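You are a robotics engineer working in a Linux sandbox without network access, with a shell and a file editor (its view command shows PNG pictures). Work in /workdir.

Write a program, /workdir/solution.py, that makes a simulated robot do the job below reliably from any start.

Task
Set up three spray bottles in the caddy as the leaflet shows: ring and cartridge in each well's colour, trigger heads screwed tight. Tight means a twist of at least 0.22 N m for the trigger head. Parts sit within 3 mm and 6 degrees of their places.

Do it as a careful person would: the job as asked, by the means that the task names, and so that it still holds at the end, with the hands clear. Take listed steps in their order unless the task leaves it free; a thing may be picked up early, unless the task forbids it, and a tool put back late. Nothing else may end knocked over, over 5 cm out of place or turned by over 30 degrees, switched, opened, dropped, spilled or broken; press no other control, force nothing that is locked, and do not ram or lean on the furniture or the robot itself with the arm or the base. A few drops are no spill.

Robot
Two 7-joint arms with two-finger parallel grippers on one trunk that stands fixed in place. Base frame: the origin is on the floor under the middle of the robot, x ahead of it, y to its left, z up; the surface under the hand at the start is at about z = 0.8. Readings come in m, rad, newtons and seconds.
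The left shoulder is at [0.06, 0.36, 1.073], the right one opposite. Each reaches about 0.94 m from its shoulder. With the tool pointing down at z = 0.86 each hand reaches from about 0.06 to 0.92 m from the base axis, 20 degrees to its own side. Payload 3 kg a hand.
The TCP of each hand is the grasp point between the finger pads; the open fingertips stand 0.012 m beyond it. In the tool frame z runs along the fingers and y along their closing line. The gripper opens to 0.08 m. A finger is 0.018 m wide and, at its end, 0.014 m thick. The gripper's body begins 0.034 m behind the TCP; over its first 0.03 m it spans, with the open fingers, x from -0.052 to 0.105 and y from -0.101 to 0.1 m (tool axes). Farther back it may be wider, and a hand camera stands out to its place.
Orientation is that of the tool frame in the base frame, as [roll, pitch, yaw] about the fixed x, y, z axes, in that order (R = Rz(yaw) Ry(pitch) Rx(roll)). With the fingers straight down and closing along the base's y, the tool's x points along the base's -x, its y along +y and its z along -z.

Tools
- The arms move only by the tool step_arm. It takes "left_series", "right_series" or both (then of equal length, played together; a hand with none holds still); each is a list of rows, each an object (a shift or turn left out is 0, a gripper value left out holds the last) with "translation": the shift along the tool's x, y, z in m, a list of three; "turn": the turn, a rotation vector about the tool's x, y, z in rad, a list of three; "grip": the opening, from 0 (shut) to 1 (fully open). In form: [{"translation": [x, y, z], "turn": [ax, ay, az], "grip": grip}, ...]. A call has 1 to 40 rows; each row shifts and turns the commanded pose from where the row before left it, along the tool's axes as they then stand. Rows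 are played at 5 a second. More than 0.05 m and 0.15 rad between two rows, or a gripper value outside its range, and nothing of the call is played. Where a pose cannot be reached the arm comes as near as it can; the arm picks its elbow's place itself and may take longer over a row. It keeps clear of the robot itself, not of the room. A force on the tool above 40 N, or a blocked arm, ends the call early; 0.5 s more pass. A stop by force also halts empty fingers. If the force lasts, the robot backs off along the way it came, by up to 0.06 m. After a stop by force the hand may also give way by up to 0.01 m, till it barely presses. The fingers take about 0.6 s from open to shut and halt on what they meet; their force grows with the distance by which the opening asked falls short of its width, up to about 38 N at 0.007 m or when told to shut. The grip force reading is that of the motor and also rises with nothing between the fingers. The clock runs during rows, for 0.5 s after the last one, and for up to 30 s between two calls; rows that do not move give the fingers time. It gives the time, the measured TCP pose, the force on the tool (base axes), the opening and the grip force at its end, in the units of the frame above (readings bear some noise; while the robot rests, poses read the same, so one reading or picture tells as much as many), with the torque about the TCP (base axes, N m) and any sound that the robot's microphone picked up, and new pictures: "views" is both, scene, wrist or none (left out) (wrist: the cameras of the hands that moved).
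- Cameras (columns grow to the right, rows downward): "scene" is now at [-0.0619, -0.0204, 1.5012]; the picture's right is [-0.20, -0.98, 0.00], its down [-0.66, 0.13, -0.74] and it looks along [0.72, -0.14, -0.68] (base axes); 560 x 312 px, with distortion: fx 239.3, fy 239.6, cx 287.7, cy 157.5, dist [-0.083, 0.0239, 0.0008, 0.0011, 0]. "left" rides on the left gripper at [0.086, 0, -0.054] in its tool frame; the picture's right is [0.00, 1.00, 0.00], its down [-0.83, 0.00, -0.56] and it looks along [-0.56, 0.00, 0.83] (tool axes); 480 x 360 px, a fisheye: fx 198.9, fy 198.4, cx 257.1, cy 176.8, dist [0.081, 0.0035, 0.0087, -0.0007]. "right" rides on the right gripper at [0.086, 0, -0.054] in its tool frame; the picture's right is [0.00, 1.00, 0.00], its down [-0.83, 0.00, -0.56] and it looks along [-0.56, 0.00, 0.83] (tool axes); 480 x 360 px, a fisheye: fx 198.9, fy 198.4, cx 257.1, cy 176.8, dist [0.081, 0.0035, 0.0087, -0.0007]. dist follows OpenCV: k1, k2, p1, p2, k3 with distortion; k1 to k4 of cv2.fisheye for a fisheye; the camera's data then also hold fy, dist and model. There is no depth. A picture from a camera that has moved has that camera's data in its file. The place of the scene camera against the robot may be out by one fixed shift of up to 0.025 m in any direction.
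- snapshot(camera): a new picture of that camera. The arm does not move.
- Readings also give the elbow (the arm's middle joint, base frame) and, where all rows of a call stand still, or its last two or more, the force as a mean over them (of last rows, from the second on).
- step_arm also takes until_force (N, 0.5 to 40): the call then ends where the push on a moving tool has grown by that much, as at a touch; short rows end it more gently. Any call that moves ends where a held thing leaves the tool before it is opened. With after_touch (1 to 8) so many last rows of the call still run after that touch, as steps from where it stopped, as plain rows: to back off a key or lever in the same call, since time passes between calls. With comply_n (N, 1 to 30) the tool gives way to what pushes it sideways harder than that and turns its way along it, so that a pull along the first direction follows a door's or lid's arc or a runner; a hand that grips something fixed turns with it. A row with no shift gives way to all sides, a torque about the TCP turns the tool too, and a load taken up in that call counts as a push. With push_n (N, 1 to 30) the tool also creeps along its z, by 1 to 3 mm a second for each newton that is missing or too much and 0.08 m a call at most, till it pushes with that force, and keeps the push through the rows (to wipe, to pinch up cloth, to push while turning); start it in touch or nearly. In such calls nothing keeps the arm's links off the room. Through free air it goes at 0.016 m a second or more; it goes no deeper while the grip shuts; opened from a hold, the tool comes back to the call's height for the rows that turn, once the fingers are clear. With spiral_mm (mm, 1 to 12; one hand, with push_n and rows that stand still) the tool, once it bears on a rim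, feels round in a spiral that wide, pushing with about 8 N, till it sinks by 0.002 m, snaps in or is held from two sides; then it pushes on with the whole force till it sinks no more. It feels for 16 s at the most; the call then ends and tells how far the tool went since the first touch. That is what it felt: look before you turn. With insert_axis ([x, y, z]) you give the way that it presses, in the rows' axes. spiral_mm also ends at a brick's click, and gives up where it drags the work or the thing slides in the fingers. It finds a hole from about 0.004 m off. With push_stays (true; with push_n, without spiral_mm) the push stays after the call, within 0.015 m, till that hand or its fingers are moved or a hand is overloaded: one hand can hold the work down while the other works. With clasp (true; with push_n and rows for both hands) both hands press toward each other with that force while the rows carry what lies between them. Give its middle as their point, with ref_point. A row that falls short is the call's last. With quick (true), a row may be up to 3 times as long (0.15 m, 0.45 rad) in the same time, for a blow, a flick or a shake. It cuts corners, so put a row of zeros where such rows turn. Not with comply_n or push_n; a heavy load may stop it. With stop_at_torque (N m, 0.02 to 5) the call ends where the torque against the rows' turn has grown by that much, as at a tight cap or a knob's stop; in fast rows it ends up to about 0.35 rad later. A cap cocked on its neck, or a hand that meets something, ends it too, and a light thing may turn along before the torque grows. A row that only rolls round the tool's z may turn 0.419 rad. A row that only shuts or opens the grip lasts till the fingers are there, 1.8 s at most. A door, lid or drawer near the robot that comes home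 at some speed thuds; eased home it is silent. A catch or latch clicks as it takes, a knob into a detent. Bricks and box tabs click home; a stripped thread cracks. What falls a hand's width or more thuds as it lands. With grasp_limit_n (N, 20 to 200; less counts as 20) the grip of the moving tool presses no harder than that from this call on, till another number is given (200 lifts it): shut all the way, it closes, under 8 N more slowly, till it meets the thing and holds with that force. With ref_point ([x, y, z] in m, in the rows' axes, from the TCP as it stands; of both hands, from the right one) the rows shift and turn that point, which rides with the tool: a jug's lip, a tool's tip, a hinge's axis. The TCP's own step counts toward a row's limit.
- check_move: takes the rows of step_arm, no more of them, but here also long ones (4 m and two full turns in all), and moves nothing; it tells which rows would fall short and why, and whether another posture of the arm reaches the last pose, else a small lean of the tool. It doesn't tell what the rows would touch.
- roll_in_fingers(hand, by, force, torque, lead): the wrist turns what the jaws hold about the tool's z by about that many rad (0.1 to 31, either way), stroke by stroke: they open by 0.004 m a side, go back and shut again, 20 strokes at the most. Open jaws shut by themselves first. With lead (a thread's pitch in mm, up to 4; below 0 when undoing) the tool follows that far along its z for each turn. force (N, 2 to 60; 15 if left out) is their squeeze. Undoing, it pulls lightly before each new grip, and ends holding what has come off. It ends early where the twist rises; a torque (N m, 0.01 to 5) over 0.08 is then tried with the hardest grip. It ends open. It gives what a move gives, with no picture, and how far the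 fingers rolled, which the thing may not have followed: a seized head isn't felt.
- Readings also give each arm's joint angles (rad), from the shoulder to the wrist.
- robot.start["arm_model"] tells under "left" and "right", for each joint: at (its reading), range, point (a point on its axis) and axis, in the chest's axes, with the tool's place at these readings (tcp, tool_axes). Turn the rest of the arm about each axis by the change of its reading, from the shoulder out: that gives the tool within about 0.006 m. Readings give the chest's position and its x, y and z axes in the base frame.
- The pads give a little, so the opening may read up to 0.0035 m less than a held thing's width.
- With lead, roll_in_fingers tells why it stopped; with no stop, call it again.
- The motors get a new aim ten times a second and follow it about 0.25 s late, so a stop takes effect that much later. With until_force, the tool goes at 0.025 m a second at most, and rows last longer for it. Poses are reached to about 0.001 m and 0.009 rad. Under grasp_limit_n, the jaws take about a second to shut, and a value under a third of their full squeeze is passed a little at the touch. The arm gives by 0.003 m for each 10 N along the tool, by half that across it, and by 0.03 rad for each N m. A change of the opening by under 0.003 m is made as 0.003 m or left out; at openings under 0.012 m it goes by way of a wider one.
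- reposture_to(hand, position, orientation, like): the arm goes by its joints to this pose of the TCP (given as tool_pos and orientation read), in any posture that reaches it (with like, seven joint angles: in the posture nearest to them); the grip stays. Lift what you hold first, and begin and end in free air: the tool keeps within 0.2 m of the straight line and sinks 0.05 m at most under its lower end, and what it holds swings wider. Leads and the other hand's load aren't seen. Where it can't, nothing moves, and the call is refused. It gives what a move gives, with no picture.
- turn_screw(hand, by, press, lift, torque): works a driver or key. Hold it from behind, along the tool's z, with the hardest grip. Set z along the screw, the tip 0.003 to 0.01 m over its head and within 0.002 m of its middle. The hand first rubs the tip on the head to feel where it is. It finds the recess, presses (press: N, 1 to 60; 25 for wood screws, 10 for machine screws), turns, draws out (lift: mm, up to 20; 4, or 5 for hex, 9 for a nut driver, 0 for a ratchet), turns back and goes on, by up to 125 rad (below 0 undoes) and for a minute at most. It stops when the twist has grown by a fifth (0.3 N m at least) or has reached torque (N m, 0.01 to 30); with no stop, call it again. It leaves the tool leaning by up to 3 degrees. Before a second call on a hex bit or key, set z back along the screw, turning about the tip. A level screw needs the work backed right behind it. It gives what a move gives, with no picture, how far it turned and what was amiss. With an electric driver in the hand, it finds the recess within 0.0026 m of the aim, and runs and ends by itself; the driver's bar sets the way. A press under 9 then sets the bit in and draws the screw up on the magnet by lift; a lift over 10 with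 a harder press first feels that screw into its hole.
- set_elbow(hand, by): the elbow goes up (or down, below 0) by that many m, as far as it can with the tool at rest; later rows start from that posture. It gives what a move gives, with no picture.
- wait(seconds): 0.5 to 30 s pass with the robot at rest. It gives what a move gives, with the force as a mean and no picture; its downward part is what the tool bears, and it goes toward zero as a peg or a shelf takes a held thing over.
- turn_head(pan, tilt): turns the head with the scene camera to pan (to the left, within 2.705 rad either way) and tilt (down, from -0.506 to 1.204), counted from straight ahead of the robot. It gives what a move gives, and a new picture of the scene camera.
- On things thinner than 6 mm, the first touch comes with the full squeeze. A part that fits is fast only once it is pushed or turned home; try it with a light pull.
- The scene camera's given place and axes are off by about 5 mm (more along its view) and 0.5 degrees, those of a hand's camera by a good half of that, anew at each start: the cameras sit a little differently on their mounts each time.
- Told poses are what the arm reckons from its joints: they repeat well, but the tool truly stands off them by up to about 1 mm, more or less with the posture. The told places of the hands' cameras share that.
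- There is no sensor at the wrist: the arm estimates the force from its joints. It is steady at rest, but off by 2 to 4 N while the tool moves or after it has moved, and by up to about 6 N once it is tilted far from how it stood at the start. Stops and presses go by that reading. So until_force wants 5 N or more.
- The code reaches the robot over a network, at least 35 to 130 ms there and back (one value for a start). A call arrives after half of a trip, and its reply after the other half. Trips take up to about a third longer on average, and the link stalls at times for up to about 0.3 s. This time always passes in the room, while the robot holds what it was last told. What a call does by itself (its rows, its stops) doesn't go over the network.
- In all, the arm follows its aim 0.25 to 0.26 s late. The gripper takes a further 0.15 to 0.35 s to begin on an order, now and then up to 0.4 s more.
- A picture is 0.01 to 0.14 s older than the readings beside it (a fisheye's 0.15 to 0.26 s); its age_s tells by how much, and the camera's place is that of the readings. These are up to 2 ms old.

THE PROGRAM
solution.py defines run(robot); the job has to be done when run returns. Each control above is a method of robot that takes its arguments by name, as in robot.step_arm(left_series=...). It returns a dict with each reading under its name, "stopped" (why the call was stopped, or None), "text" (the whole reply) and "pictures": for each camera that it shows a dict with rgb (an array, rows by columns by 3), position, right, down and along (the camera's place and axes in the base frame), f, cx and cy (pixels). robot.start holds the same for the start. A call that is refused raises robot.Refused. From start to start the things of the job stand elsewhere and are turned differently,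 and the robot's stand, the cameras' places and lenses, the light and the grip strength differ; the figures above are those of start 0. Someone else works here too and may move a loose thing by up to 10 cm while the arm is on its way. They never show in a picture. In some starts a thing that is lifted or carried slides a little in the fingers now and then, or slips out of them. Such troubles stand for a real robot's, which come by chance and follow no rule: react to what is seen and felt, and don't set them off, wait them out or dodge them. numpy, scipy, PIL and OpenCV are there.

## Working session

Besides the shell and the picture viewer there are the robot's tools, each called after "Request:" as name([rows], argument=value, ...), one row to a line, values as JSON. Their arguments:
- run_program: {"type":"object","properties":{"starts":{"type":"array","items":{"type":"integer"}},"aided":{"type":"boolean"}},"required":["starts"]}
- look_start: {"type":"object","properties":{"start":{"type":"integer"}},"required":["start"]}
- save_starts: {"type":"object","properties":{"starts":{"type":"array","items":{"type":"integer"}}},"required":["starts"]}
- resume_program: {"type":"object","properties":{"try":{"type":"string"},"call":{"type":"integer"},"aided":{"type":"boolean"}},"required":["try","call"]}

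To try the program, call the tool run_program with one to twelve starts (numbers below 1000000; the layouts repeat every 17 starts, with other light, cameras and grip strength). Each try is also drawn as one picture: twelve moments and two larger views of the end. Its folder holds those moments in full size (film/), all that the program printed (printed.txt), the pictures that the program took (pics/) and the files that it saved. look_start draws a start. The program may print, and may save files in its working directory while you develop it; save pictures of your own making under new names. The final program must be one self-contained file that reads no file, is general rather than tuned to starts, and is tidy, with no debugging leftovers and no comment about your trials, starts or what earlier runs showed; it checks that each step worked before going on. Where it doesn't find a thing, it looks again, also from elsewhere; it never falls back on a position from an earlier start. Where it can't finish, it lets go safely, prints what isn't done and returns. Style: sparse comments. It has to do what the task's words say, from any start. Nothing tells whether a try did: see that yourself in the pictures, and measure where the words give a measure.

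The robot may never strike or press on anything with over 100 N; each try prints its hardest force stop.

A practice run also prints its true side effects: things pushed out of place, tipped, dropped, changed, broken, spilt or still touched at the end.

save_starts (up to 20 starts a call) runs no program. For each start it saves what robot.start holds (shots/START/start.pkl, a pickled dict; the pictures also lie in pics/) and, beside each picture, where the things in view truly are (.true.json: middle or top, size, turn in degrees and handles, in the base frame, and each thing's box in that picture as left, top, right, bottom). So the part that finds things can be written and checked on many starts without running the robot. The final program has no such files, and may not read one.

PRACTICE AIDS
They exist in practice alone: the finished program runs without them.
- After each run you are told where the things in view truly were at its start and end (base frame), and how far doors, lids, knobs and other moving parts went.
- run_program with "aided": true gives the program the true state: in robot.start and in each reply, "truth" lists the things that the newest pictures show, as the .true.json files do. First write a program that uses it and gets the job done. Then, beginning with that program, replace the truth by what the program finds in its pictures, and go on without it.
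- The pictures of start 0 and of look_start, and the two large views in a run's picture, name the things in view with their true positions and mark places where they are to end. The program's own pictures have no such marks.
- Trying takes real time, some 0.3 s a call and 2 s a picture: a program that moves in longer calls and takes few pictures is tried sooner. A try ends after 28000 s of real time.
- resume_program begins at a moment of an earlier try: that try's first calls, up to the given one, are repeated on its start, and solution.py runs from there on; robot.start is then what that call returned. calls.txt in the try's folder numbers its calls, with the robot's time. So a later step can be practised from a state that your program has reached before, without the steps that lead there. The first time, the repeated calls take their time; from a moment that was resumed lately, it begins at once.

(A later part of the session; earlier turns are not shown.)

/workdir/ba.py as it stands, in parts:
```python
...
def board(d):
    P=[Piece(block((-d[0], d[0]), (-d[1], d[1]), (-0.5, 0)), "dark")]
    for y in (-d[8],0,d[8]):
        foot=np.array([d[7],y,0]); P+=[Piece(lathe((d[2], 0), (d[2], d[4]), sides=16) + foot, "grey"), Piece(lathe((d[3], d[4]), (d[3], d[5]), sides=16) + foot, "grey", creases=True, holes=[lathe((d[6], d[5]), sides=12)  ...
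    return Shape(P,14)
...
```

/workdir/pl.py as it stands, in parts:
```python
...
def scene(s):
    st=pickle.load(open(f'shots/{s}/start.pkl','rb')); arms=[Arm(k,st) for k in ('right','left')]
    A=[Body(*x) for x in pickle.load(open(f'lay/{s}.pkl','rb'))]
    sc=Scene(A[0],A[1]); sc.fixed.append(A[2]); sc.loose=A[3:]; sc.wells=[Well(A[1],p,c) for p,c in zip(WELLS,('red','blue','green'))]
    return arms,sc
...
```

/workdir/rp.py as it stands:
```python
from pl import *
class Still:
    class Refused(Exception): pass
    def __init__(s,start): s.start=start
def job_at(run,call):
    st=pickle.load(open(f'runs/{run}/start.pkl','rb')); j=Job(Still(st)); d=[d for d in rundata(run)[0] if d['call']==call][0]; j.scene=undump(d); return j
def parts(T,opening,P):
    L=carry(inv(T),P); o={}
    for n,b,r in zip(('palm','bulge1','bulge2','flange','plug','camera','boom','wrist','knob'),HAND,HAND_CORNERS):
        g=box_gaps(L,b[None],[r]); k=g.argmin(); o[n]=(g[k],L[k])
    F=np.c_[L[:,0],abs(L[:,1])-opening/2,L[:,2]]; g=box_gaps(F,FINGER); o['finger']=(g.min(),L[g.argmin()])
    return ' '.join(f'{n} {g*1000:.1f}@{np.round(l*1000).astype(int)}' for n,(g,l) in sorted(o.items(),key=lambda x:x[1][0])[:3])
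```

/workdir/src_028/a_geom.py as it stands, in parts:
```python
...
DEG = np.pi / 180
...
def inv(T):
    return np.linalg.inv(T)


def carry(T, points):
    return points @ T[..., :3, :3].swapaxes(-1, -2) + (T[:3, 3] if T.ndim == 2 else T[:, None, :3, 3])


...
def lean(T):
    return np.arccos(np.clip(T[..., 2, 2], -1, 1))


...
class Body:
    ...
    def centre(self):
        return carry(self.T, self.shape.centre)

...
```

```bash
cd /workdir; cat src/d_arm.py
```

```text
# ---------------------------------------------------------------- arms and room

class Arm:
    HOME = np.array([0, 0, 0, 1.9, 0, 1.25, -0.78])
    STIFF = np.array([1, 0.3, 2, 0.3, 0.4, 0.3, 0.1])

    def __init__(self, side, start):
        model = start["arm_model"][side]
        chest = pose(start["chest position"], np.transpose(start["chest axes"]))
        self.side, self.mount = side, np.zeros(6)
        self.zero, (self.low, self.high) = np.array(model["at"]), np.transpose(model["range"])
        self.low[3] = max(self.low[3], 0.5)  # short of the straight elbow
        self.points = carry(chest, np.array(model["point"]))
        self.axes = unit(np.array(model["axis"]) @ chest[:3, :3].T)
        self.tool = chest @ pose(model["tcp"], Rotation.from_matrix(np.transpose(model["tool_axes"])).as_matrix())
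        self.shoulder = self.points[1]
        self.parked = pose((0.3, np.sign(self.shoulder[1]) * 0.45, 1.25)) @ DOWN
        self.parked_joints = self.solve(self.parked[None])[0][0]
        self.twin = self.spine(self.parked_joints[None])[0] * (1, -1, 1)  # the other arm, parked

    def forward(self, q):
        """Tool poses, joint axes and joint places for rows of joint angles."""
        T = np.tile(np.eye(4), (len(q), 1, 1))
        R, axes, points = T[:, :3, :3], [], []
        for axis, point, angle in zip(self.axes, self.points, (q - self.zero).T[..., None, None]):
            axes.append(R @ axis)
            points.append(R @ point + T[:, :3, 3])
            K = np.cross(np.eye(3), axis)
            R[:] = R @ (np.eye(3) + np.sin(angle) * K + (1 - np.cos(angle)) * (K @ K))
            T[:, :3, 3] = points[-1] - R @ point
        return T @ self.tool, np.stack(axes, 1), np.stack(points, 1)

    def spine(self, q):
        """Points along the forearm and the wrist, and last the middle of the hand."""
        T, _, joints = self.forward(q)
        forearm = [joints[:, 3] + share * (joints[:, 5] - joints[:, 3]) for share in (0, 0.4, 0.7, 1)]
        return np.stack(forearm + [T[:, :3, 3] - back * T[:, :3, 2] for back in (0.21, 0.07)], 1)

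    def inverse(self, T, q, rounds=30, pull=0.2):
        """Joint angles near q for the poses, and how far they fall short."""
        for left in range(rounds, 0, -1):
            now, axes, points = self.forward(q)
            error = np.c_[(T - now)[:, :3, 3], 0.2 * rotvec(T[:, :3, :3] @ now[:, :3, :3].swapaxes(1, 2))]
            Jt = np.concatenate([np.cross(axes, now[:, None, :3, 3] - points), 0.2 * axes], 2)
            J = Jt.swapaxes(1, 2)
            ease = np.maximum(self.low + 0.4 - q, 0) - np.maximum(q - self.high + 0.4, 0)
            drift = (pull * (left > 6) * (self.STIFF * (self.HOME - q) + 4 * ease))[..., None]
            step = (drift + Jt @ np.linalg.solve(J @ Jt + 2e-4 * np.eye(6), error[..., None] - J @ drift))[..., 0]
            step /= np.maximum(1, abs(step).max(1, keepdims=True) / 0.5)
            q = np.clip(q + step, self.low + 0.06, self.high - 0.06)
        return q, np.linalg.norm(error, axis=1)

    def spare_reach(self, T):
        """How much farther the wrist could get from the shoulder with the tool at each pose."""
        local = carry(inv(T), self.shoulder[None])[:, 0]
        return 0.717 - np.hypot(np.hypot(local[:, 0], local[:, 1]) - 0.088, local[:, 2] + 0.21)

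    def strain(self, q):
        room = np.minimum(q - self.low, self.high - q)
        return np.sum(self.STIFF * (q - self.HOME) ** 2 + 30 * np.maximum(0.4 - room, 0) ** 2, -1)

    def solve(self, T):
        """The easiest posture for each pose, and its strain (infinite if out of reach)."""
        goals, q = np.repeat(T, 3, 0), np.tile(self.HOME, (3 * len(T), 1))
        q[:, 0] = heading(goals[:, :3, 3] - self.shoulder)
        q[:, 4] = np.tile((0, 1.6, -1.6), len(T))
        roll = heading((inv(self.forward(q)[0]) @ goals)[:, :3, 0])
        q[:, 6] += wrap(roll)
        q, error = self.inverse(goals, q)
        strain = np.where(error < 0.5 * MM, self.strain(q), np.inf).reshape(-1, 3)
        return q.reshape(-1, 3, 7)[np.arange(len(T)), strain.argmin(1)], strain.min(1)


def box_gaps(points, boxes, corners=itertools.repeat(0.0)):
    """Signed distance from each point to the nearest of the boxes, whose upright edges may be rounded."""
    gaps = np.full(points.shape[:-1], np.inf, points.dtype)
    for box, radius in zip(boxes.astype(points.dtype), corners):
        x, y, z = (np.maximum(low - points[..., k], points[..., k] - high) for k, (low, high) in enumerate(box))
        gaps = np.minimum(gaps, beyond(beyond(x + radius, y + radius) - radius, z))
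    return gaps


def beyond(a, b):
    return np.sqrt(np.maximum(a, 0) ** 2 + np.maximum(b, 0) ** 2) + np.minimum(np.maximum(a, b), 0)


# Tool frame: palm, its bulge in two steps, flange, plug, camera, boom, wrist, knob. A finger counts y from its pad.
HAND = MM * np.array([[(-18.5, 18.5), (-104, 104), (-104, -35)], [(-25.5, 25.5), (-104, 0), (-92, -70)],
                      [(-32, 32), (-104, 0), (-140, -92)], [(-32.5, 32.5), (-45, 50), (-105, -88)],
                      [(-54, 0), (-16, 16), (-82, -47)], [(72, 113), (-18, 18), (-85, -47)],
                      [(20, 100), (-14, 14), (-102, -70)], [(-45, 45), (-45, 45), (-215, -105)],
                      [(0, 80), (0, 80), (-158, -112)]])
HAND_CORNERS = [radius * MM for radius in (6, 6, 10, 32, 4, 2, 2, 45, 28)]
FINGER = MM * np.array([[(-9, 9), (0, 14.5), (-7.5, 12)], [(-10, 10), (0, 20), (-14, -7.5)],
                        [(-11, 11), (3, 26), (-35, -14)]])
# Board frame: what the hands may come close to, and the walls, shelf and stored things that they keep off.
FLOORS = np.array([[(-0.2, 1), (-1, 2), (-1, COUNTER - MAT)], [(-0.16, 0.16), (-0.39, 0.39), (-1, 0)]])
KEEP_OFF = MM * np.array([
    [(-999, 999), (-999, -620), (-99, 999)], [(440, 999), (-999, 999), (-99, 999)], [(250, 999), (-999, 999), (590, 999)],
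    [(226, 999), (-999, 999), (-99, 24)], [(210, 999), (0, 280), (-99, 52)], [(205, 999), (-430, -340), (-99, 72)],
    [(245, 999), (300, 999), (-99, 150)], [(290, 999), (140, 290), (-99, 300)], [(335, 999), (-999, 999), (-99, 300)],
    [(140, 999), (500, 999), (-99, 150)]])
FAR = 25 * MM


def hand_gaps(points, T, opening, sweep=0.0, far=14 * MM):
    """The least distance of the hand at each pose from the points; sweep adds its way in along z."""
    hand, finger = HAND.copy(), FINGER.copy()
    hand[:, 2, 0] -= sweep
    finger[:, 2, 0] -= sweep
    half, gaps = np.broadcast_to(opening, len(T)) / 2, np.full(len(T), far)
    for k in range(0, len(T), 24):
        rows = np.arange(k, min(k + 24, len(T)))
        middles = T[rows, :3, 3] - 0.08 * T[rows, :3, 2]
        near = points[((points > middles.min(0) - 0.16) & (points < middles.max(0) + 0.16)).all(1)]
        back = inv(T[rows]).astype(np.float32)
        x, y, z = (back[:, :3, :3] @ near.T.astype(np.float32) + back[:, :3, 3:]).swapaxes(0, 1)
        pad = abs(y) - half[rows, None].astype(np.float32)
        by_hand = (z < far - 35 * MM) & (abs(y) < 104 * MM + far) & (abs(x - 30 * MM) < 84 * MM + far)
        by_finger = (z < far + 12 * MM) & (abs(x) < 11 * MM + far) & (abs(pad - 13 * MM) < 13 * MM + far)
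        for close, across, boxes, corners in ((by_hand, y, hand, HAND_CORNERS), (by_finger, pad, finger, (0, 0, 0))):
            counts = close.sum(1)
            if counts.any():
                found = box_gaps(np.array([x[close], across[close], z[close]]).T, boxes, corners)
                hit = rows[counts > 0]
                gaps[hit] = np.minimum(gaps[hit], np.minimum.reduceat(found, (counts.cumsum() - counts)[counts > 0]))
    return gaps


class World:
    """What stands in the way: the given bodies and the room around the board."""

    def __init__(self, board, bodies, zones=()):
        self.back, self.bodies, self.zones = inv(board.T), [board, *bodies], np.array([*KEEP_OFF, *zones])
        self.points = np.vstack([body.skin for body in self.bodies])
        self.tree = cKDTree(self.points)

    def room_gaps(self, T, opening):
        """Distances of the hand from the floors and from the zones."""
        hand, finger = (np.vstack([block(*box) for box in boxes]) for boxes in (HAND, FINGER))
        finger = finger + np.broadcast_to(opening, len(T))[:, None, None] * Y / 2
        corners = np.hstack([np.tile(hand, (len(T), 1, 1)), finger, finger * (1, -1, 1)])
        corners = carry(self.back @ T, corners).astype(np.float32)
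        floors = box_gaps(corners, FLOORS)
        floors[:, :len(hand)] -= 3 * MM
        return floors.min(1), box_gaps(corners, self.zones).min(1)

    def arm_gaps(self, arm, q):
        """The least distance of the arm from anything, the other arm included."""
        spine = arm.spine(q)
        room = box_gaps(carry(self.back, spine[:, :-1]), np.vstack([FLOORS, self.zones]))
        things = self.tree.query(spine[:, :-1], distance_upper_bound=0.1)[0]
        twin = np.linalg.norm(spine[:, :, None] - arm.twin, axis=-1).min((1, 2)) - 0.22
        return np.minimum(np.minimum(room, things).min(1) - 62 * MM, np.minimum(twin, FAR))

    def load_gaps(self, points):
        """For each row of points, the least distance from anything; below 0 where one is inside."""
        gaps = np.minimum(box_gaps(carry(self.back, points), np.vstack([FLOORS, self.zones])).min(1) + 4 * MM, FAR)
        low, high = points.min(1) - FAR, points.max(1) + FAR
        for body in self.bodies:
            for piece in body.shape.pieces:
                corners = carry(body.T, piece.corners)
                rows = np.flatnonzero(((high > corners.min(0)) & (low < corners.max(0))).all(1))
                if len(rows) and piece.radius < 0.3:
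                    row, k = np.nonzero(((points[rows] > corners.min(0) - FAR) & (points[rows] < corners.max(0) + FAR)).all(2))
                    np.minimum.at(gaps, rows[row], -piece.depth(carry(inv(body.T), points[rows[row], k])))
        return gaps

    def gaps(self, T, opening):
        """The least distance of the hand from anything; the fingers may come closer to the floors."""
        floors, zones = self.room_gaps(T, opening)
        return np.min([floors + 3 * MM, zones, hand_gaps(self.points, T, opening, far=FAR)], 0)
```

```bash
cd /workdir; cat src/i_job.py
```

```text
# ---------------------------------------------------------------- the job

IN_HAND = np.array([0.4 * MM, 0.15 * MM, 3 * MM, 0.1 * DEG, 0.3 * DEG, 0.15 * DEG])
SWUNG = np.array([0.01 * MM, 0.01 * MM, 0.01 * MM, 1 * DEG, 1 * DEG, 1 * DEG])
EASY = 24
TIGHT = 0.42
PATIENCE = 7  # troubles in a row, with no part set up between them


def sighted_tube(view, grip):
    """The tube of a held head, swung about the grip till its end lies where the view shows it."""
    guesses, across = [], unit(np.cross(Y, grip[:3, 2]))
    for ahead, aside in itertools.product((0, -1.5, 1.5), (0, -1, 1)):
        guess = Body("tube", view.tool @ turn(Y, ahead * DEG) @ turn(across, aside * DEG) @ grip)
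        fit([guess], [view], SWUNG, FINE, frame=view.tool)
        guess.score = support(guess, [view]) - 0.02 * abs(ahead) - 0.02 * abs(aside)
        guesses.append(guess)
    return max(guesses, key=lambda guess: guess.score)


class Job(Scout):
    def __init__(self, robot):
        super().__init__(robot)
        self.focus = None  # where to look again after trouble
        self.clear = set()  # parts that the bottles will not shut in
        self.tries = 0  # of putting down the part in the hand

    def progress(self):
        wells = self.scene.wells if self.scene else []
        return sum(len(well.parts) - well.unsure for well in wells) if wells else -1

    def run(self):
        troubles, best, doubt = 0, -1, False
        while troubles < PATIENCE and (doubt or self.progress() < len(NAMES)):
            try:
                self.step(doubt)
                doubt = False
            except Exception as trouble:
                print(f"Trying again: {trouble}.")
                troubles, doubt = troubles + 1, True
            if not doubt and self.progress() > best:
                troubles, best = 0, self.progress()
        self.finish()

    def step(self, doubt):
        if self.progress() < 0:
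            self.survey()
        elif doubt:
            self.recover()
        elif self.held():
            self.deliver()
        elif unsure := [well for well in self.scene.wells if well.unsure]:
            self.make_fast(unsure[0])
        else:
            self.take(self.choose())

    def recover(self):
        if self.held() and self.plan.body in self.scene.seated():
            self.release()
        elif self.held() and not self.holding():
            self.grip, self.focus = None, self.rig.tool(self.plan.arm)[:3, 3]
        for arm in self.arms:
            if self.rig.tool(arm)[2, 3] < MAT + 0.22:
                self.withdraw(arm, check=False)
        if self.held():
            self.follow_caddy(self.plan.arm)
            return
        point, self.focus = self.focus, None
        if point is not None:
            self.review(point)
        if point is None or self.scene.missing():
            self.review()

    def finish(self):
        for step in (self.put_away, self.let_go, lambda: self.park(self.arms[0]), lambda: self.park(self.arms[1])):
            try:
                step()
            except Exception as trouble:
                print(f"While finishing: {trouble}.")
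        if self.progress() < 0:
            print("Not done: the caddy was not found, so nothing is set up.")
            return
        undone = [f"{kind} of the {well.colour} well" for kind in PARTS for well in self.scene.wells
                  if kind not in well.parts or well.unsure and kind == well.top.kind]
        print(f"Not done: {', '.join(undone)}." if undone else "All three bottles are set up.")

    def put_away(self):
        if self.held() and self.plan.body in self.scene.seated():
            self.release()
        elif self.held() and self.holding():
            self.tries = PATIENCE
            self.deliver()

    def let_go(self):
        """Sets a part that is still in the hand down on whatever is under it."""
        if self.held() and self.holding():
            arm, T = self.plan.arm, self.rig.tool(self.plan.arm)
            self.rig.slide(arm, [shift(Z, MAT - T[2, 3]) @ T], until_force=7)
            self.rig.grip(arm, self.plan.opening)
            self.grip = None
            self.withdraw(arm)

    # Choosing the next move

    def choose(self):
        scene, kind = self.scene, self.scene.stage()
        self.focus = None
        if kind == "bottle":
            shut_in = [body for body in scene.loose if body.kind != kind and not self.stays_in_reach(body)]
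            plan = first(map(self.aside, shut_in)) or first(map(self.unblock, shut_in))
            if plan:
                return plan
        bodies = [body for body in scene.loose if body.kind == kind]
        bodies = list(filter(standing, bodies)) or bodies
        plan = cheapest(self.direct(body, scene.world(body)) for body in bodies)
        if not plan or plan.cost > EASY:
            plan = cheapest([plan] + [self.aside(body) for body in bodies if not standing(body)])
        plan = plan or first(map(self.unblock, bodies))
        if not plan:
            raise Trouble(f"no {kind} is in reach" if bodies else f"a {kind} is missing")
        return plan

    def direct(self, body, world):
        return plan_move(self.arms, world, body, self.scene.goal_for(self.arms, world, body))

    def graspable(self, body, world):
        holds = rough_holds(self.arms, world, body, False)
        return any(reach(arm, world, body.T[None], holds, holds.cost)[0].min(initial=np.inf) < 7 for arm in self.arms)

    def stays_in_reach(self, body):
        if body not in self.clear and not body.moves:
            later = self.scene.later(body)
            plan = self.direct(body, later)
            if not (plan and plan.cost < EASY or self.graspable(body, later)):
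                return False
        self.clear.add(body)
        return True

    def aside(self, body, avoid=()):
        """A plan that moves the body to a better place on the mat."""
        if body.moves > 2:
            return None
        world, goal = self.scene.world(body), self.scene.layby_for(self.arms, body, avoid)
        plan = plan_move(self.arms, world, body, goal)
        if goal and (not plan or plan.cost > goal.cost.min() + 9):
            holds = rough_holds(self.arms, world, body)
            plan = cheapest([plan, first(plan_move(self.arms, world, body, goal, holds) for goal in goal.variants())])
        if plan:
            plan.cost += 6 * body.moves
        return plan

    def unblock(self, body):
        """A plan that moves away a neighbour which keeps the hand from the body."""
        others = sorted((other for other in self.scene.loose if other is not body and not standing(other)),
                        key=lambda other: np.linalg.norm(other.centre - body.centre))
        around = body.centre + MM * lathe((50, 0), (100, 0), sides=16)
        for count in range(1, min(len(others), 3) + 1):
            if self.graspable(body, self.scene.world(body, *others[:count])):
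                return first(self.aside(other, [around]) for other in others[count - 1::-1])
        return None

    # Taking a part

    def holding(self):
        return self.rig.width(self.plan.arm) > 1 * MM

    def take(self, plan):
        self.grasp(plan)
        self.scene.loose.remove(plan.body)
        if not standing(plan.body):
            self.withdraw(plan.arm)
            return
        T = shift(Z, LIFT) @ self.rig.tool(plan.arm)
        for _ in range(2):
            self.rig.slide(plan.arm, [T], until_force=12)
            if apart(self.rig.tool(plan.arm), T)[0] < 6 * MM:
                return
        raise Trouble("the head does not come out of its stand")

    def grasp(self, plan):
        rig, arm, body = self.rig, plan.arm, plan.body
        self.plan, self.focus, self.tries, body.T = plan, body.centre, 0, plan.pick
        body.failed.append(body.T @ plan.hold)
        way, gap = way_out(arm, self.scene.world(body), body.T @ plan.hold, plan.opening, part=body.skin)
        step, force = (2.5 * MM, 7) if gap < 5 * MM else (5 * MM, 10)
        self.travel(arm, way[-1], plan.q_pick)
        rig.grip(arm, plan.opening)
        for stop in way[::-1]:
            if stop is not way[-1] and rig.slide(arm, [body.T @ inv(plan.pick) @ stop], step, until_force=force):
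                raise Trouble(f"something is in the way above the {body.name}")
            if stop is way[-1] or apart(stop, body.T @ plan.hold)[0] > 45 * MM:
                self.aim(body, rig.look(arm), plan.rough)
        T = body.T @ plan.hold
        if rig.slide(arm, [T], step, until_force=force) and apart(rig.tool(arm), T)[0] > 2.5 * MM:
            raise Trouble(f"the hand met something on its way to the {body.name}")
        short = (inv(rig.tool(arm)) @ T)[:3, 3] * (1, 0, 1)
        rig.shut(arm)
        if abs(rig.width(arm) - plan.width + 1.5 * MM) > min(6 * MM, 0.6 * plan.width) or apart(rig.tool(arm), T)[0] > 5 * MM:
            rig.grip(arm, plan.opening)
            raise Trouble(f"the fingers missed the {body.name}")
        self.grip, body.failed = pose(short) @ inv(plan.shut), []

    def aim(self, body, view, rough):
        """Corrects the pose of the part that the hand is about to take; a rough hold has little room for that."""
        edges = Edges(body, view, 1, [self.scene.board] + self.scene.bodies(body))
        if edges.count < 0.3 * edges.total:
            return
        slack = FLAT * (1, 1, 1, 1, 1, 1 if SPINS[body.kind] <= 4 or lean(body.T) > 10 * DEG else 0.001)
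        T = self.track(body, [view], slack, 0.75 if standing(body) else 1)
        moved = np.inf if T is None else np.linalg.norm(body.at(T).centre - body.centre)
        if moved > (4 if rough else 12) * MM or apart(T, body.T)[1] > 8 * DEG:
            raise Trouble(f"the {body.name} is no longer where it was")
        body.T = pose((body.at(T).centre - body.centre) / 2) @ body.T if rough else T

    def withdraw(self, arm, check=True):
        """Gets the hand, with what it holds, out into the open."""
        way, gap = way_out(arm, self.scene.world(), self.rig.tool(arm), self.rig.width(arm), self.load(arm))
        stopped = self.rig.slide(arm, way, 2.5 * MM if gap < 2 * MM else 5 * MM, until_force=10)
        if check and (stopped or self.held() and not self.holding()):
            raise Trouble(f"the {arm.side} hand was stopped or lost its part on the way up")

    # Putting it down

    def replan(self):
        """Plans anew where to put the part in the hand: on to its goal, else somewhere safe."""
        scene, old, body = self.scene, self.plan, self.plan.body
        world, hold = scene.world(), inv(self.grip)[None]
        holds = Holds(hold, hold, np.array([old.width]), np.array([old.opening]), np.zeros(1), old.rough)
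        goals = [scene.goal_for(self.arms, world, body)] * (self.tries < 4 and not old.rough and old.goal.kind != "mat")
        goals.append(scene.stand_goal(self.arms, world) if standing(body) else scene.layby_for(self.arms, body))
        for goal in (variant for goal in filter(None, goals) for variant in goal.variants()):
            cost, q = reach(old.arm, world, goal.poses, holds, goal.cost[:, None], goal.hover)
            if np.isfinite(cost.min()):
                old.goal, old.place, old.q_place = goal, goal.poses[cost.argmin()], q[cost.argmin(), 0]
                return
        old.goal, old.place, old.q_place = Goal("mat", [body.T], SAG[body.kind] + 10 * MM), body.T, old.q_pick

    def deliver(self):
        if self.tries:
            self.replan()
        self.tries += 1
        rig, scene, plan = self.rig, self.scene, self.plan
        arm, body, goal = plan.arm, plan.body, plan.goal
        self.focus = carry(plan.place, body.shape.centre)
        self.travel(arm, goal.hover @ plan.place @ inv(self.grip), plan.q_place)
        home = self.lower(plan)
        if goal.kind == "well":
            well = scene.well_at(plan.place)
            body.T, well.turn_left = plan.place if body.kind == "head" else well.seat(body.kind), THREAD_TURN
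            well.put(body, not home or body.kind == "head")
            if body.kind == "head" and lean(self.grip) > 176 * DEG:
                self.screw(well)
            home = not well.unsure
        else:
            body.T, body.moves = shift(Z, -goal.drop) @ plan.place, body.moves + (goal.kind == "mat")
            scene.loose.append(body)
        self.release()
        if home:
            self.confirm(body, goal.kind == "well", rig.look(arm))

    def release(self):
        self.grip = None
        self.rig.play(self.plan.arm, [{"grip": float(self.plan.opening / Rig.SPAN)}, {}])
        self.withdraw(self.plan.arm)

    def confirm(self, body, seated, view):
        T = self.track(body, [view], SEATED if seated and body.kind != "head" else FLAT, 0.75)
        body.T = body.T if T is None else T
        if not self.sits(body, [view]) if seated else T is None:
            raise Trouble(f"the {body.name} is not where it was put")

    def make_fast(self, well):
        """Screws the well's head tight, or presses its top part down, which frees one that hangs cocked."""
        body, rig = well.top, self.rig
        self.focus = body.centre
        plan = plan_move(self.arms, self.scene.world(*well.parts.values()), body, Goal("well", alike_poses(body), 0),
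                         FASTENINGS[body.kind])
        if not plan:
            raise Trouble(f"the {body.name} in the {well.colour} well is out of reach")
        if body.kind == "head":
            self.grasp(plan)
            self.screw(well)
            self.release()
        else:
            T = plan.pick @ plan.hold
            self.travel(plan.arm, shift(Z, HOVER) @ T, plan.q_pick)
            rig.grip(plan.arm, plan.opening)
            rig.slide(plan.arm, [shift(Z, 40 * MM) @ T, T], (5 * MM, 2 * MM), until_force=10)
            well.unsure = apart(rig.tool(plan.arm), T)[0] > 3 * MM
            self.withdraw(plan.arm)
        if well.unsure:
            raise Trouble(f"the {body.name} does not go down to its seat")
        self.confirm(body, True, rig.look(plan.arm))

    def seen_grip(self, view, by_tube=False):
        """The held part's pose in the tool frame as the view shows it; it may have slid and swung."""
        plan, head = self.plan, self.plan.body.kind == "head"
        downs = [np.arctan2(-T[2, 0], -T[2, 2]) for T in (view.tool, plan.pick @ plan.hold)]
        downs = downs[:1 + (abs(downs[0] - downs[1]) > 30 * DEG)]
        swings = range(-28, 29, 7) if head else (-12, -6, 0, 6, 12) if len(downs) > 1 else [0]
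        guesses = []
        for down, slide, swing in itertools.product(downs, range(0, 16 if head else 11, 5), swings):
            frame = view.tool @ turn(Y, down)
            guess = Body("held head" if head else plan.body.name,
                         frame @ shift(Z, slide * MM) @ turn(Y, swing * DEG - down) @ self.grip)
            fit([guess], [view], IN_HAND * ((2.5, 1, 1, 1, 10, 1) if head else 1), (6, 4, 2.5, 1.5), frame=frame)
            if not any(within(guess.T, other.T, 1 * MM, 0.5 * DEG) for other in guesses):
                distance, angle = apart(inv(view.tool) @ guess.T @ inv(self.grip), pose())
                guess.score = support(guess, [view], within=1.5) - 0.005 * distance / MM - 0.004 * angle / DEG
                guesses.append(guess)
        guesses = [guess for guess in sorted(guesses, key=lambda guess: -guess.score)[:4] if guess.score > 0.38]
        for guess in guesses if by_tube else ():
            tube = sighted_tube(view, inv(view.tool) @ guess.T)
            guess.T, guess.score = tube.T if tube.score > 0.45 else guess.T, guess.score + 0.5 * tube.score
        return inv(view.tool) @ max(guesses, key=lambda guess: guess.score).T if guesses else self.grip

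    def anchored(self, plan, view):
        """The place of the plan, corrected by where the view shows what takes the part."""
        scene = self.scene
        if plan.goal.kind == "mat":
            return plan.place
        if apart(scene.well_at(plan.place).seat(plan.body.kind), plan.place)[0] > 40 * MM:
            post = self.sighted(Body("post", pose(np.r_[plan.place[:2, 3], MAT])), [view], SEATED, scene.board)
            return pose(np.r_[post.T[:2, 3], plan.place[2, 3]], plan.place[:3, :3]) if post.score > 0.5 else plan.place
        T = self.track(scene.caddy, [view], FLAT * 0.2)
        if T is None:
            raise Trouble("the caddy is no longer where it was")
        place = T @ inv(scene.caddy.T) @ plan.place
        scene.move_caddy(T)
        well = scene.well_at(place)
        if not well.top:
            return place
        seen = self.sighted(well.top, [view], SEATED)
        if seen.score > 0.35:
            change = shift((seen.centre - well.top.centre) * (1, 1, 0), 1)
            place = change @ place
            for part in well.parts.values():
                part.T = change @ part.T
        return place

    def lower(self, plan):
        """Lowers the part into its place and tells whether it got all the way; after a miss it tries a little off."""
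        rig, arm, goal, body, planned = self.rig, plan.arm, plan.goal, plan.body, self.grip
        for missed, off in enumerate((0, 0, 2, -2)):
            view = rig.look(arm)
            if not self.holding():
                raise Trouble(f"the {body.name} slipped out of the fingers")
            if goal.kind != "mat" and (body.kind == "head" or missed and body.shape.opaque):
                self.grip = self.seen_grip(view, body.kind == "head")
            if apart(self.grip, planned)[1] > 8 * DEG:
                raise Trouble(f"the {body.name} has swung in the fingers")
            plan.place = self.anchored(plan, view)
            T = plan.place @ inv(self.grip)
            self.enter(plan, T, shift(unit(np.cross(T[:3, 1], Z)), off * MM))
            left = (rig.tool(arm) - T)[2, 3]
            if left < (goal.mouth + 5 * MM if goal.kind == "mat" else 4 * MM if body.kind == "head" else goal.mouth - 4 * MM):
                return goal.kind == "mat" or left < 4 * MM
            clear = shift(Z, max(goal.mouth - left, 0) + 12 * MM) @ rig.tool(arm)
            rig.slide(arm, [clear, goal.hover @ T], 15 * MM)
        raise Trouble(f"the {body.name} does not go into its place")

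    def enter(self, plan, T, off):
        """Feels its way down to the pose, slowly through the mouth."""
        def descend(heights, steps, force, aside=pose()):
            return not rig.slide(arm, aside @ shift(Z, MM * np.array(heights)) @ T, MM * np.array(steps), until_force=force)

        def straight():
            return descend([mouth - 30], 3, 9) and apart(self.seen_grip(rig.look(arm)), self.grip)[1] < 6 * DEG

        rig, arm, head = self.rig, plan.arm, plan.body.kind == "head"
        mouth, slip = plan.goal.mouth / MM, 5 if head else SAG[plan.body.kind] / MM
        if plan.goal.kind == "mat":
            descend((mouth, -2), (5, 3), 7)
        elif (descend((mouth + 25, mouth + slip), 5, 10, off) and descend([mouth - 6 - 4 * head], 1 + slip / 10, 7, off)
              and (not head or straight())):
            descend((20, -0.5), (5, 2.5), 11)
            if head and 4 * MM < (rig.tool(arm) - T)[2, 3] < 24 * MM:  # the collar sits on the rim
                rig.play(arm, [{}] * 3, push_n=10, spiral_mm=3, insert_axis=(-T[2, :3]).tolist())

    # Screwing a head on

    def regrip(self, arm, height):
        """Lets go of the head, turns the hand back by half a turn above it, and takes it again at the height."""
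        now = self.rig.tool(arm)[2, 3]
        rows = [{"grip": 0.5}, {}, {}] + [{"translation": [0, 0, (now - height - 34 * MM) / 2]}] * 2 + [{}]
        rows += [{"turn": [0, 0, -np.pi / 8]}] * 8 + [{}] + [{"translation": [0, 0, 34 * MM / 3]}] * 3 + [{}]
        if self.rig.play(arm, rows):
            raise Trouble("the hand met something while turning back over the head")
        self.rig.shut(arm)
        self.grip = turn(Z, np.pi) @ self.grip

    def twist(self, arm, angle, step, **options):
        """Turns the head clockwise under a light push; tells how far it went and whether it was stopped."""
        joint, R, count = self.rig.joints(arm)[6], self.rig.tool(arm)[:3, :3], int(angle / step) + 1
        stopped = self.rig.play(arm, [{"turn": [0, 0, angle / count]}] * count, push_n=10, **options)
        about = self.rig.joints(arm)[6] - joint
        return about + wrap(heading(R.T @ self.rig.tool(arm)[:3, 0]) - about), stopped

    def tighten(self, arm):
        """Turns on in small steps while the twist grows; tells whether it got tight."""
        for step in range(6):
            self.rig.play(arm, [{"turn": [0, 0, 1.7 * DEG]}, {}, {}], push_n=10)
            torque = self.rig.read(arm, "torque")[2]
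            if torque > TIGHT or torque < 0.1 * step:
                return torque > TIGHT
        return False

    def screw(self, well):
        """Screws the head in the hand tight, quickly for as long as it is known to have some way to go."""
        rig, arm = self.rig, self.plan.arm
        seat, end = well.seat("head")[2, 3] + CROWN, min(well.turn_left, 0) - THREAD_TURN
        while well.turn_left > end and self.holding():
            room, quick = arm.high[6] - 0.13 - rig.joints(arm)[6], well.turn_left - 38 * DEG
            if room < (0.15 if quick > 0.1 else 0.8):
                self.regrip(arm, seat + THREAD_TRAVEL * max(well.turn_left / THREAD_TURN, 0))
                continue
            angle, step = (min(room, quick), 0.2) if quick > 0.1 else (min(room - 0.3, 1.5), 0.05)
            gone, stopped = self.twist(arm, angle, step, stop_at_torque=0.3)
            well.turn_left -= max(gone, 0.05)
            if stopped and self.tighten(arm):
                well.top.T, well.unsure = well.seat("head"), False
                return
        raise Trouble("the head does not get tight")


def run(robot):
    Job(robot).run()
```

```bash
cd /workdir; cat src/f_rig.py src/g_scene.py src/h_eyes.py
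```

```text
# ---------------------------------------------------------------- the robot

class Trouble(Exception):
    """A step did not go as planned."""


def rows_between(begin, end, step, angle=0.12):
    way, spin = end[:3, 3] - begin[:3, 3], rotvec(begin[:3, :3].T @ end[:3, :3])
    n = int(max(np.linalg.norm(way) / step, np.linalg.norm(spin) / angle)) + 1
    axes = [begin[:3, :3] @ Rotation.from_rotvec(spin * k / n).as_matrix() for k in range(n)]
    return [{"translation": (way @ R / n).tolist(), "turn": (spin / n).tolist()} for R in axes]


def apart(a, b):
    """Distance and angle between two poses."""
    return np.linalg.norm(a[:3, 3] - b[:3, 3]), np.linalg.norm(rotvec(a[:3, :3].T @ b[:3, :3]))


def within(a, b, distance, angle):
    return bool(np.all(np.array(apart(a, b)) < (distance, angle)))


class Rig:
    """The robot's controls and its latest readings."""
    SPAN = 80 * MM

    def __init__(self, robot):
        self.robot, self.now = robot, robot.start
        self.arms = [Arm(side, robot.start) for side in ("right", "left")]
        self.seats = {arm: inv(self.tool(arm)) @ camera_pose(robot.start["pictures"][arm.side]) for arm in self.arms}

    def read(self, arm, name):
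        return np.array(self.now[f"{arm.side}_{name}"])

    def tool(self, arm):
        return pose(self.read(arm, "tool_pos"), Rotation.from_euler("xyz", self.read(arm, "orientation")).as_matrix())

    def joints(self, arm):
        return self.read(arm, "joint angles")

    def width(self, arm):
        return float(self.read(arm, "gripper_width"))

    def play(self, arm, rows, **options):
        """Plays the rows; tells why they were stopped, if they were."""
        for k in range(0, len(rows), 40):
            self.now = self.robot.step_arm(**{arm.side + "_series": rows[k:k + 40]}, **options)
            if self.now["stopped"]:
                return self.now["stopped"]
        return None

    def slide(self, arm, poses, steps=40 * MM, **options):
        """Moves the tool straight from pose to pose, in rows as long as the steps."""
        legs = zip([self.tool(arm), *poses], poses, np.broadcast_to(steps, len(poses)))
        return self.play(arm, [row for leg in legs for row in rows_between(*leg)], **options)

    def grip(self, arm, opening):
        if abs(self.width(arm) - opening) > 2 * MM:
            self.play(arm, [{"grip": float(opening / self.SPAN)}])

    def shut(self, arm):
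        """Shuts the fingers, again if a jolt has halted them."""
        if all(self.play(arm, [{"grip": 0.0}]) for _ in range(3)):
            raise Trouble(f"the {arm.side} fingers cannot shut")

    def swing(self, arm, q, T=None):
        """Goes straight through joint space to the posture, whose exact pose may be given."""
        begin = self.joints(arm)
        goal, length = arm.forward(q[None])[0][0] if T is None else T, abs(q - begin).max()
        if length < 1.8 and self.reposture(arm, q, goal):
            stopped = self.now["stopped"]
        elif length < 0.4:
            stopped = self.slide(arm, [*arm.forward(np.linspace(begin, q, 5)[1:-1])[0], goal], until_force=15)
            stopped = stopped or not within(self.tool(arm), goal, 8 * MM, 3 * DEG) and "it falls short"
        else:
            self.swing(arm, (begin + q) / 2)
            return self.swing(arm, q, T)
        if stopped:
            raise Trouble(f"the {arm.side} arm did not get there ({stopped})")

    def reposture(self, arm, q, T):
        try:
            self.now = self.robot.reposture_to(hand=arm.side, position=T[:3, 3].tolist(), like=q.tolist(),
                                               orientation=Rotation.from_matrix(T[:3, :3]).as_euler("xyz").tolist())
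        except self.robot.Refused:
            return False
        return True

    def look(self, arm):
        self.now = self.robot.wait(seconds=0.5)
        picture = self.robot.snapshot(camera=arm.side)["pictures"][arm.side]
        return View(picture, self.tool(arm), self.width(arm), self.seats[arm], arm.mount)


# ---------------------------------------------------------------- what is where

NAMES = ["bottle"] * 3 + ["head"] * 3 + [f"{colour} {kind}" for kind in ("ring", "cartridge") for colour in COLOURS]
SEAT = {"bottle": 4 * MM, "ring": 86.4 * MM, "cartridge": 70.2 * MM, "head": 9 * MM}
MOUTH = {"bottle": 37 * MM, "ring": 30 * MM, "cartridge": 32 * MM, "head": 105 * MM, "stand": 110.5 * MM}
THREAD_TURN, THREAD_TRAVEL = 619 * DEG, 5 * MM  # of a head, from the first touch till it is tight
CARTRIDGE_DROP = 14 * MM
LEAFLET_SIDE = [(-0.25, 0.25), (0.4, 1), (-1, 0.26)]


class Well:
    """A well of the caddy, its colour, and the parts that sit in it."""

    def __init__(self, caddy, place, colour):
        self.caddy, self.place, self.colour, self.parts = caddy, place, colour, {}
        self.unsure = False  # the top part has yet to be pressed home or screwed tight
        self.turn_left = 0.0  # the least that its head has yet to be turned

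    def seat(self, kind):
        T = self.caddy.T @ pose(self.place * (MM, MM, 0) + SEAT["bottle"] * Z)
        if "bottle" in self.parts:
            T[:3, 3] = self.parts["bottle"].T[:3, 3]
        return T if kind == "bottle" else T @ shift(Z, SEAT[kind]) @ turn(Z, np.pi * (kind == "head"))

    @property
    def top(self):
        return list(self.parts.values())[-1] if self.parts else None

    def put(self, body, unsure):
        self.parts[body.kind], self.unsure = body, unsure

    def name(self, kind):
        return f"{self.colour} {kind}" if kind in ("ring", "cartridge") else kind


class Scene:
    def __init__(self, board, caddy):
        self.board, self.caddy = board, caddy
        self.fixed, self.loose, self.wells, self.zones = [caddy], [], [], [LEAFLET_SIDE]

    def seated(self):
        return [part for well in self.wells for part in well.parts.values()]

    def bodies(self, *but):
        return [body for body in self.fixed + self.seated() + self.loose if body not in but]

    def missing(self):
        names = list(NAMES)
        for body in self.seated() + self.loose:
            names.remove(body.name)
        return names

    def stage(self):
        """The kind of part whose turn it is, or None when all are in."""
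        return next((kind for kind in PARTS if any(kind not in well.parts for well in self.wells)), None)

    def move_caddy(self, T):
        change = T @ inv(self.caddy.T)
        for body in [self.caddy] + self.seated():
            body.T = change @ body.T

    def world(self, *but):
        return World(self.board, self.bodies(*but), self.zones)

    def later(self, body):
        """The world as it will be when it is the body's turn."""
        if body.kind == self.stage():
            return self.world(body)
        stage = PARTS.index(body.kind)
        filled = [Body(well.name(kind), well.seat(kind)) for well in self.wells for kind in PARTS[:stage]]
        waiting = [other for other in self.loose if other is not body and PARTS.index(other.kind) >= stage]
        return World(self.board, self.fixed + filled + waiting, self.zones)

    def stands(self):
        """Where a head can stand upright, with what that costs: in the posts, and loose on the bottles."""
        posts = [(self.board.T @ pose(post * MM + 4 * MM * Z), 0) for post in POSTS]
        necks = [(shift(Z, THREAD_TRAVEL) @ well.seat("head"), 5 if well.place[1] else np.inf)
                 for well in self.wells if "head" not in well.parts]
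        return [(T, cost) for T, cost in posts + necks if self.vacant(T)]

    def vacant(self, place):
        return all(apart(place, body.T)[0] > 30 * MM for body in filter(standing, self.loose))

    def stand_goal(self, arms, world):
        """The free stands from which a head can then be taken from above."""
        places, costs = zip(*self.stands())
        poses, holds = spun(places, 24), HOLDS["standing head"]
        base = holds.cost + np.repeat(costs, 24)[:, None]
        cost = np.min([reach(arm, world, poses, holds, base, shift(Z, LIFT), 240)[0].min(1) for arm in arms], 0)
        return Goal("stand", poses, MOUTH["stand"], cost, -40 * MM * self.board.T[:3, 0])

    def goal_for(self, arms, world, body):
        """Where the body has to go next. A lying head is first stood up."""
        if body.kind == "head" and not standing(body):
            return self.stand_goal(arms, world)
        wells = [well for well in self.wells if well.name(body.kind) == body.name and body.kind not in well.parts]
        if body.kind != "head":
            poses = [well.seat(body.kind) @ shift(Z, CARTRIDGE_DROP * (body.kind == "cartridge")) for well in wells]
            return Goal("well", spun(poses, SPINS[body.kind]), MOUTH[body.kind])
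        poses = [well.seat("head") @ shift(Z, THREAD_TRAVEL) @ turn(Z, THREAD_TURN) for well in wells]
        order = [0.06 * abs(well.place[1]) - 0.02 * well.place[1] for well in wells]  # the outer ones serve as stands
        return Goal("well", poses, MOUTH["head"], order, 50 * MM * self.board.T[:3, 0])

    def layby_for(self, arms, body, avoid=()):
        later = self.later(body)
        others = np.vstack([np.empty((0, 3)), *avoid])
        return layby(arms, self.board, self.world(body), later, body, self.goal_for(arms, later, body), others)

    def well_at(self, T):
        return min(self.wells, key=lambda well: np.linalg.norm((well.seat("bottle") - T)[:2, 3]))


# ---------------------------------------------------------------- getting about and looking

# Board frame: where the hands look from (x, y, height over the mat, yaw in degrees).
SURVEY = {"right": ((0.02, 0, 0.25, 180), (0, -0.22, 0.25, 90), (-0.05, 0, 0.25, 0), (-0.03, -0.3, 0.25, 0),
                    (0, -0.27, 0.25, -90)),
          "left": ((-0.07, 0.36, 0.3, 90), (0.02, 0.3, 0.3, 180), (-0.12, 0.42, 0.3, 0), (-0.08, 0.08, 0.25, -20),
                   (-0.02, 0.2, 0.27, -90))}
SEATED = np.array([2 * MM, 2 * MM, 0.1 * MM, 0.05 * DEG, 0.05 * DEG, 0.1 * DEG])


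class Scout:
    """Moves the hands clear of what is known, and keeps the scene up to date."""

    def __init__(self, robot):
        self.rig = Rig(robot)
        self.arms = self.rig.arms
        self.scene, self.askew = None, itertools.cycle((0, 0, -35, 35))
        self.plan = self.grip = None  # the plan under way, and the pose of its part in the tool frame

    def held(self):
        return [] if self.grip is None else [self.plan.body]

    def load(self, arm, swings=(0,)):
        """Points of what the arm carries, in the tool frame, swung about the pads by each of the angles."""
        if self.grip is not None and arm is self.plan.arm:
            grips = turn(Y, DEG * np.array(swings)) @ self.grip
            return carry(grips, self.plan.body.shape.skin[::len(swings)]).reshape(-1, 3)
        return None

    def go(self, arm, T, q):
        begin, stops = self.rig.joints(arm), [q]
        if self.scene:
            load = self.load(arm, (0, -20, 20, -45, 45) if self.rig.width(arm) < 6 * MM else (0, -2, 2))
            stops = route(arm, self.scene.world(), begin, q, self.rig.width(arm), load)
        if not stops:
            raise Trouble(f"there is no clear way for the {arm.side} arm")
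        for via in stops[:-1]:
            self.rig.swing(arm, via)
        self.rig.swing(arm, q, T)

    def park(self, arm):
        if not within(self.rig.tool(arm), arm.parked, 20 * MM, 0.2):
            self.go(arm, arm.parked, arm.parked_joints)

    def travel(self, arm, T, near):
        """Takes the tool to the pose, in a posture near the given one, with the other arm out of the way."""
        for other in self.arms:
            if other is not arm:
                self.park(other)
        q, error = arm.inverse(T[None], near[None], 15, 0)
        if error[0] > 3 * MM:
            raise Trouble(f"the {arm.side} arm does not reach the place")
        self.go(arm, T, q[0])

    def view_from(self, arms, place, yaw):
        """Looks down from the place, higher or leaning where it has to. Gives a list of one view or none."""
        for higher, tilt, arm in itertools.product((0, 0.07), (0, 12, 24, 36), arms):
            sideways = unit(np.cross(place - arm.shoulder, Z))
            T = pose(place + higher * Z) @ turn(sideways, tilt * DEG) @ turn(Z, yaw) @ DOWN
            q, strain = arm.solve(T[None])
            if not np.isfinite(strain[0]) or arm.spare_reach(T[None])[0] < 10 * MM:
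                continue
            if self.scene:
                world = self.scene.world()
                if min(world.gaps(T[None], Rig.SPAN)[0], world.arm_gaps(arm, q)[0]) < 15 * MM:
                    continue
            self.travel(arm, T, q[0])
            return [self.rig.look(arm)]
        return []

    def views_around(self, point):
        arms = sorted(self.arms, key=lambda arm: abs(arm.shoulder[1] - point[1]))
        return [view for yaw in np.array((-90, 0, 90, 180)) * DEG for view in self.view_from(
            arms, np.r_[point[:2] - 0.04 * np.array([np.cos(yaw), np.sin(yaw)]), MAT + 0.21], yaw)]

    def views_all_over(self):
        board, askew = self.scene.board.T, next(self.askew)
        arms = sorted(self.arms, key=lambda arm: self.rig.tool(arm)[0, 3], reverse=True)
        return [view for arm in arms for *place, yaw in SURVEY[arm.side] for view in self.view_from(
            [arm], carry(board, np.array(place)), heading(board[:3, 0]) + (yaw + askew) * DEG)]

    def find_caddy(self):
        for arm in self.arms:
            self.rig.slide(arm, [shift(Z, max(1.18 - self.rig.tool(arm)[2, 3], 0)) @ self.rig.tool(arm)])
        for y in (-0.18, 0.05, -0.35):
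            caddy, views = Body("caddy", pose((0.6, y, MAT))), self.view_from(self.arms, np.array([0.58, y, 1.22]), 0)
            if views and locate(caddy, views, yaws=range(-90, 90, 4), anew=True):
                return caddy
        raise Trouble("the caddy is not to be seen")

    def survey(self):
        """Finds the caddy, the board, the leaflet and the parts, and corrects the cameras' mounts."""
        caddy = self.find_caddy()
        board = Body("board", pose(caddy.T[:3, 3] + 35 * MM * X))
        scene = self.scene = Scene(board, caddy)
        views = self.views_all_over()
        pads = [pad_view(own) for arm in self.arms if (own := [view for view in views if view.mount is arm.mount])]
        fit([caddy, board], views, FLAT, pad_views=pads)
        if not (locate(caddy, views) and locate(board, views, [caddy], range(-8, 9, 2))):
            raise Trouble("the caddy and its board are not seen well enough")
        fit([caddy, board], views, FLAT, FINE, pad_views=pads)
        for view in views:
            view.mask()
        colours = read_labels(caddy, nearest_views(caddy, views))
        if not colours:
            raise Trouble("the labels of the wells cannot be read")
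        scene.wells = [Well(caddy, place, colour) for place, colour in zip(WELLS, colours)]
        leaflet = locate_leaflet(board, [view for view in views if view.mount is self.arms[1].mount])
        if leaflet.score > 0.45:
            scene.fixed, scene.zones = [caddy, leaflet], []
        self.find_parts(views)

    def find_parts(self, views, around=None):
        """Searches the views for the missing parts, and takes a closer look at doubtful places."""
        def sift(near):
            found, guesses = search(scene.missing(), views, [scene.board] + scene.bodies(), scene.board, near)
            scene.loose += found
            return guesses

        scene, visited = self.scene, []
        if scene.missing():
            for guess in sift(around):
                if (len(visited) < (4 if around is None else 0) and guess.name in scene.missing()
                        and all(np.linalg.norm(guess.centre - point) > 0.1 for point in visited)):
                    visited.append(guess.centre)
                    views = views + self.views_around(guess.centre)
                    sift(guess.centre)

    def review(self, around=None):
        """Looks again around a point, or all over, and brings the scene up to date."""
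        scene = self.scene
        views = self.views_all_over() if around is None else self.views_around(around)

        def in_sight(body, reach):
            return nearest_views(body, views) and (around is None or np.linalg.norm((body.centre - around)[:2]) < reach)

        caddy, board = scene.caddy.at(scene.caddy.T), scene.board.at(scene.board.T)
        if in_sight(caddy, 0.25):
            if not locate(caddy, views, scene.bodies(scene.caddy)):
                raise Trouble("the caddy is not to be seen")
            scene.move_caddy(caddy.T)
        if locate(board, views, scene.bodies(), ()):
            scene.board.T = board.T
        for body in [body for body in scene.loose if in_sight(body, 0.17)]:
            settle(body, views, [scene.board] + scene.bodies(body))
            if body.score < body.shape.enough:
                scene.loose.remove(body)
        for place, _ in scene.stands():
            if "head" in scene.missing() and scene.stage() == "head":
                scene.loose += self.upright_head(place, views)
        for well in scene.wells:
            if in_sight(Body("bottle", well.seat("bottle")), 0.17) and scene.vacant(well.seat("head")):
                self.check_well(well, views)
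        self.find_parts(views, around)

    def follow_caddy(self, arm):
        """Finds the caddy again with the hand that holds a part, from straight above where it is."""
        caddy, views = self.scene.caddy.at(self.scene.caddy.T), []
        for _ in range(3):
            views.append(self.rig.look(arm))
            if locate(caddy, views, self.scene.bodies(self.scene.caddy)):
                self.scene.move_caddy(caddy.T)
                return
            self.rig.slide(arm, [shift(Z, 45 * MM) @ self.rig.tool(arm)])

    def upright_head(self, place, views):
        """The head that the views show upright at the place, in a list of one or none."""
        others = [self.scene.board] + self.scene.bodies()
        guesses = [Body("head", T) for T in spun([place], 36)]
        near = nearest_views(guesses[0], views)
        guesses.sort(key=lambda guess: -support(guess, near, others, 2))
        for guess in guesses[:3]:
            settle(guess, views, others)
        head = max(guesses, key=lambda guess: guess.score)
        return [head] if head.score > 0.4 and standing(head) and apart(head.T, place)[0] < 25 * MM else []

    def sighted(self, body, views, slack, whole=None):
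        """A copy of the body, which may be part of a whole, fitted to the views from where it was."""
        others = [other for other in [self.scene.board] + self.scene.bodies() if other not in (body, whole)]
        others += [held.at(views[0].tool @ self.grip) for held in self.held()]
        seen = body.at(body.T)
        fit([seen], views, slack, COARSE, others)
        seen.score = support(seen, views, others)
        return seen

    def track(self, body, views, slack=FLAT, share=1.0):
        """The body's corrected pose, or None if the views do not show it."""
        seen = self.sighted(body, views, slack)
        return seen.T if seen.score > share * body.shape.enough else None

    def sits(self, body, views):
        """Whether the views show the part on its seat."""
        def tones(view, tone, *profile):
            uv = view.project(carry(body.T, MM * lathe(*profile)))[:, None]
            return sample(view.tones[..., :4], uv)[:, 0, CHANNEL[tone]] * sample(view.valid, uv)[:, 0]

        if body.kind == "ring":
            return any(np.percentile(tones(view, body.name.split()[0], (19.5, 10)), 70) > 0.25 for view in views)
        if body.kind == "cartridge":  # a dark hole in a light flange
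            return any(tones(view, "white", (0, 47), (1.5, 47), (3, 47)).min()
                       < 0.55 * np.percentile(tones(view, "white", (9.5, 48.8)), 20) for view in views)
        T = self.track(body, views, SEATED if body.kind == "bottle" else FLAT, 0.8) if views else None
        return T is not None and apart(T, body.T)[0] < 4 * MM

    def check_well(self, well, views):
        """Takes the well's top part off the record if it is not there, and puts a missing one on it that is."""
        if "head" in well.parts:
            if well.unsure:
                place, well.unsure = well.parts.pop("head").T, False
                for head in self.upright_head(place, views):
                    well.put(head, True)
            return
        if well.top and not self.sits(well.top, nearest_views(well.top, views)):
            del well.parts[well.top.kind]
            well.unsure = False
        kind = PARTS[len(well.parts)]
        body = Body(well.name(kind), well.seat(kind))
        if kind != "head" and body.name in self.scene.missing() and self.sits(body, nearest_views(body, views)):
            well.put(body, True)
```

```bash
cd /workdir; export OMP_NUM_THREADS=1; python t36.py 4 100 -80 2>&1 | head -20; python - <<'E'
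from pl import *
arms,sc=scene(4)
for b in sc.loose: print(b.name, (carry(inv(sc.board.T),b.centre[None])[0]*1000).round(), round(lean(b.T)/DEG))
E
```

```text
search 1.5766806602478027
w44 o55 h16 c2/2.0 floor3.4 zone129 gap14.0 spare108 z[ 0.1 -0.  -1. ] x[-0.99  0.03 -0.1 ] in6.4 out4.1 [[0, 0, 70]] camera 15.2@[112  18 -32 0.1s
w7 o20 h16 c3/1.8 floor3.2 zone101 gap9.4 spare98 z[-0.01  0.02 -1.  ] x[-0.74 -0.67 -0.01] in5.6 out3.2 [[0, 0, 70]] plug 9.4@[-62 -18 -74] f 0.1s
w7 o20 h18 c4/2.2 floor5.8 zone120 gap8.6 spare89 z[ 0.02 -0.01 -1.  ] x[-0.99  0.17 -0.02] in5.6 out4.1 [[0, 0, 70]] plug 8.6@[-51  25 -48] f 0.1s
w7 o22 h18 c5/2.2 floor4.4 zone66 gap7.3 spare86 z[ 0.07  0.07 -1.  ] x[-0.48 -0.87 -0.09] in5.6 out3.0 [[0, 0, 70]] plug 7.3@[-61 -10 -51] p 0.1s
head [ -4. 371.  23.] 105
red cartridge [-127. -333.   24.] 0
green cartridge [ 124. -264.   24.] 0
blue ring [  56. -167.    6.] 0
head [157.   5.  23.] 100
green ring [  20. -372.    6.] 0
red ring [-156. -190.    6.] 0
blue cartridge [ -45. -372.   24.] 0
head [-114.  -14.   25.] 101
bottle [-121.  185.   57.] 0
bottle [ -5. 232.  57.] 0
bottle [155. 189.  57.] 0
```

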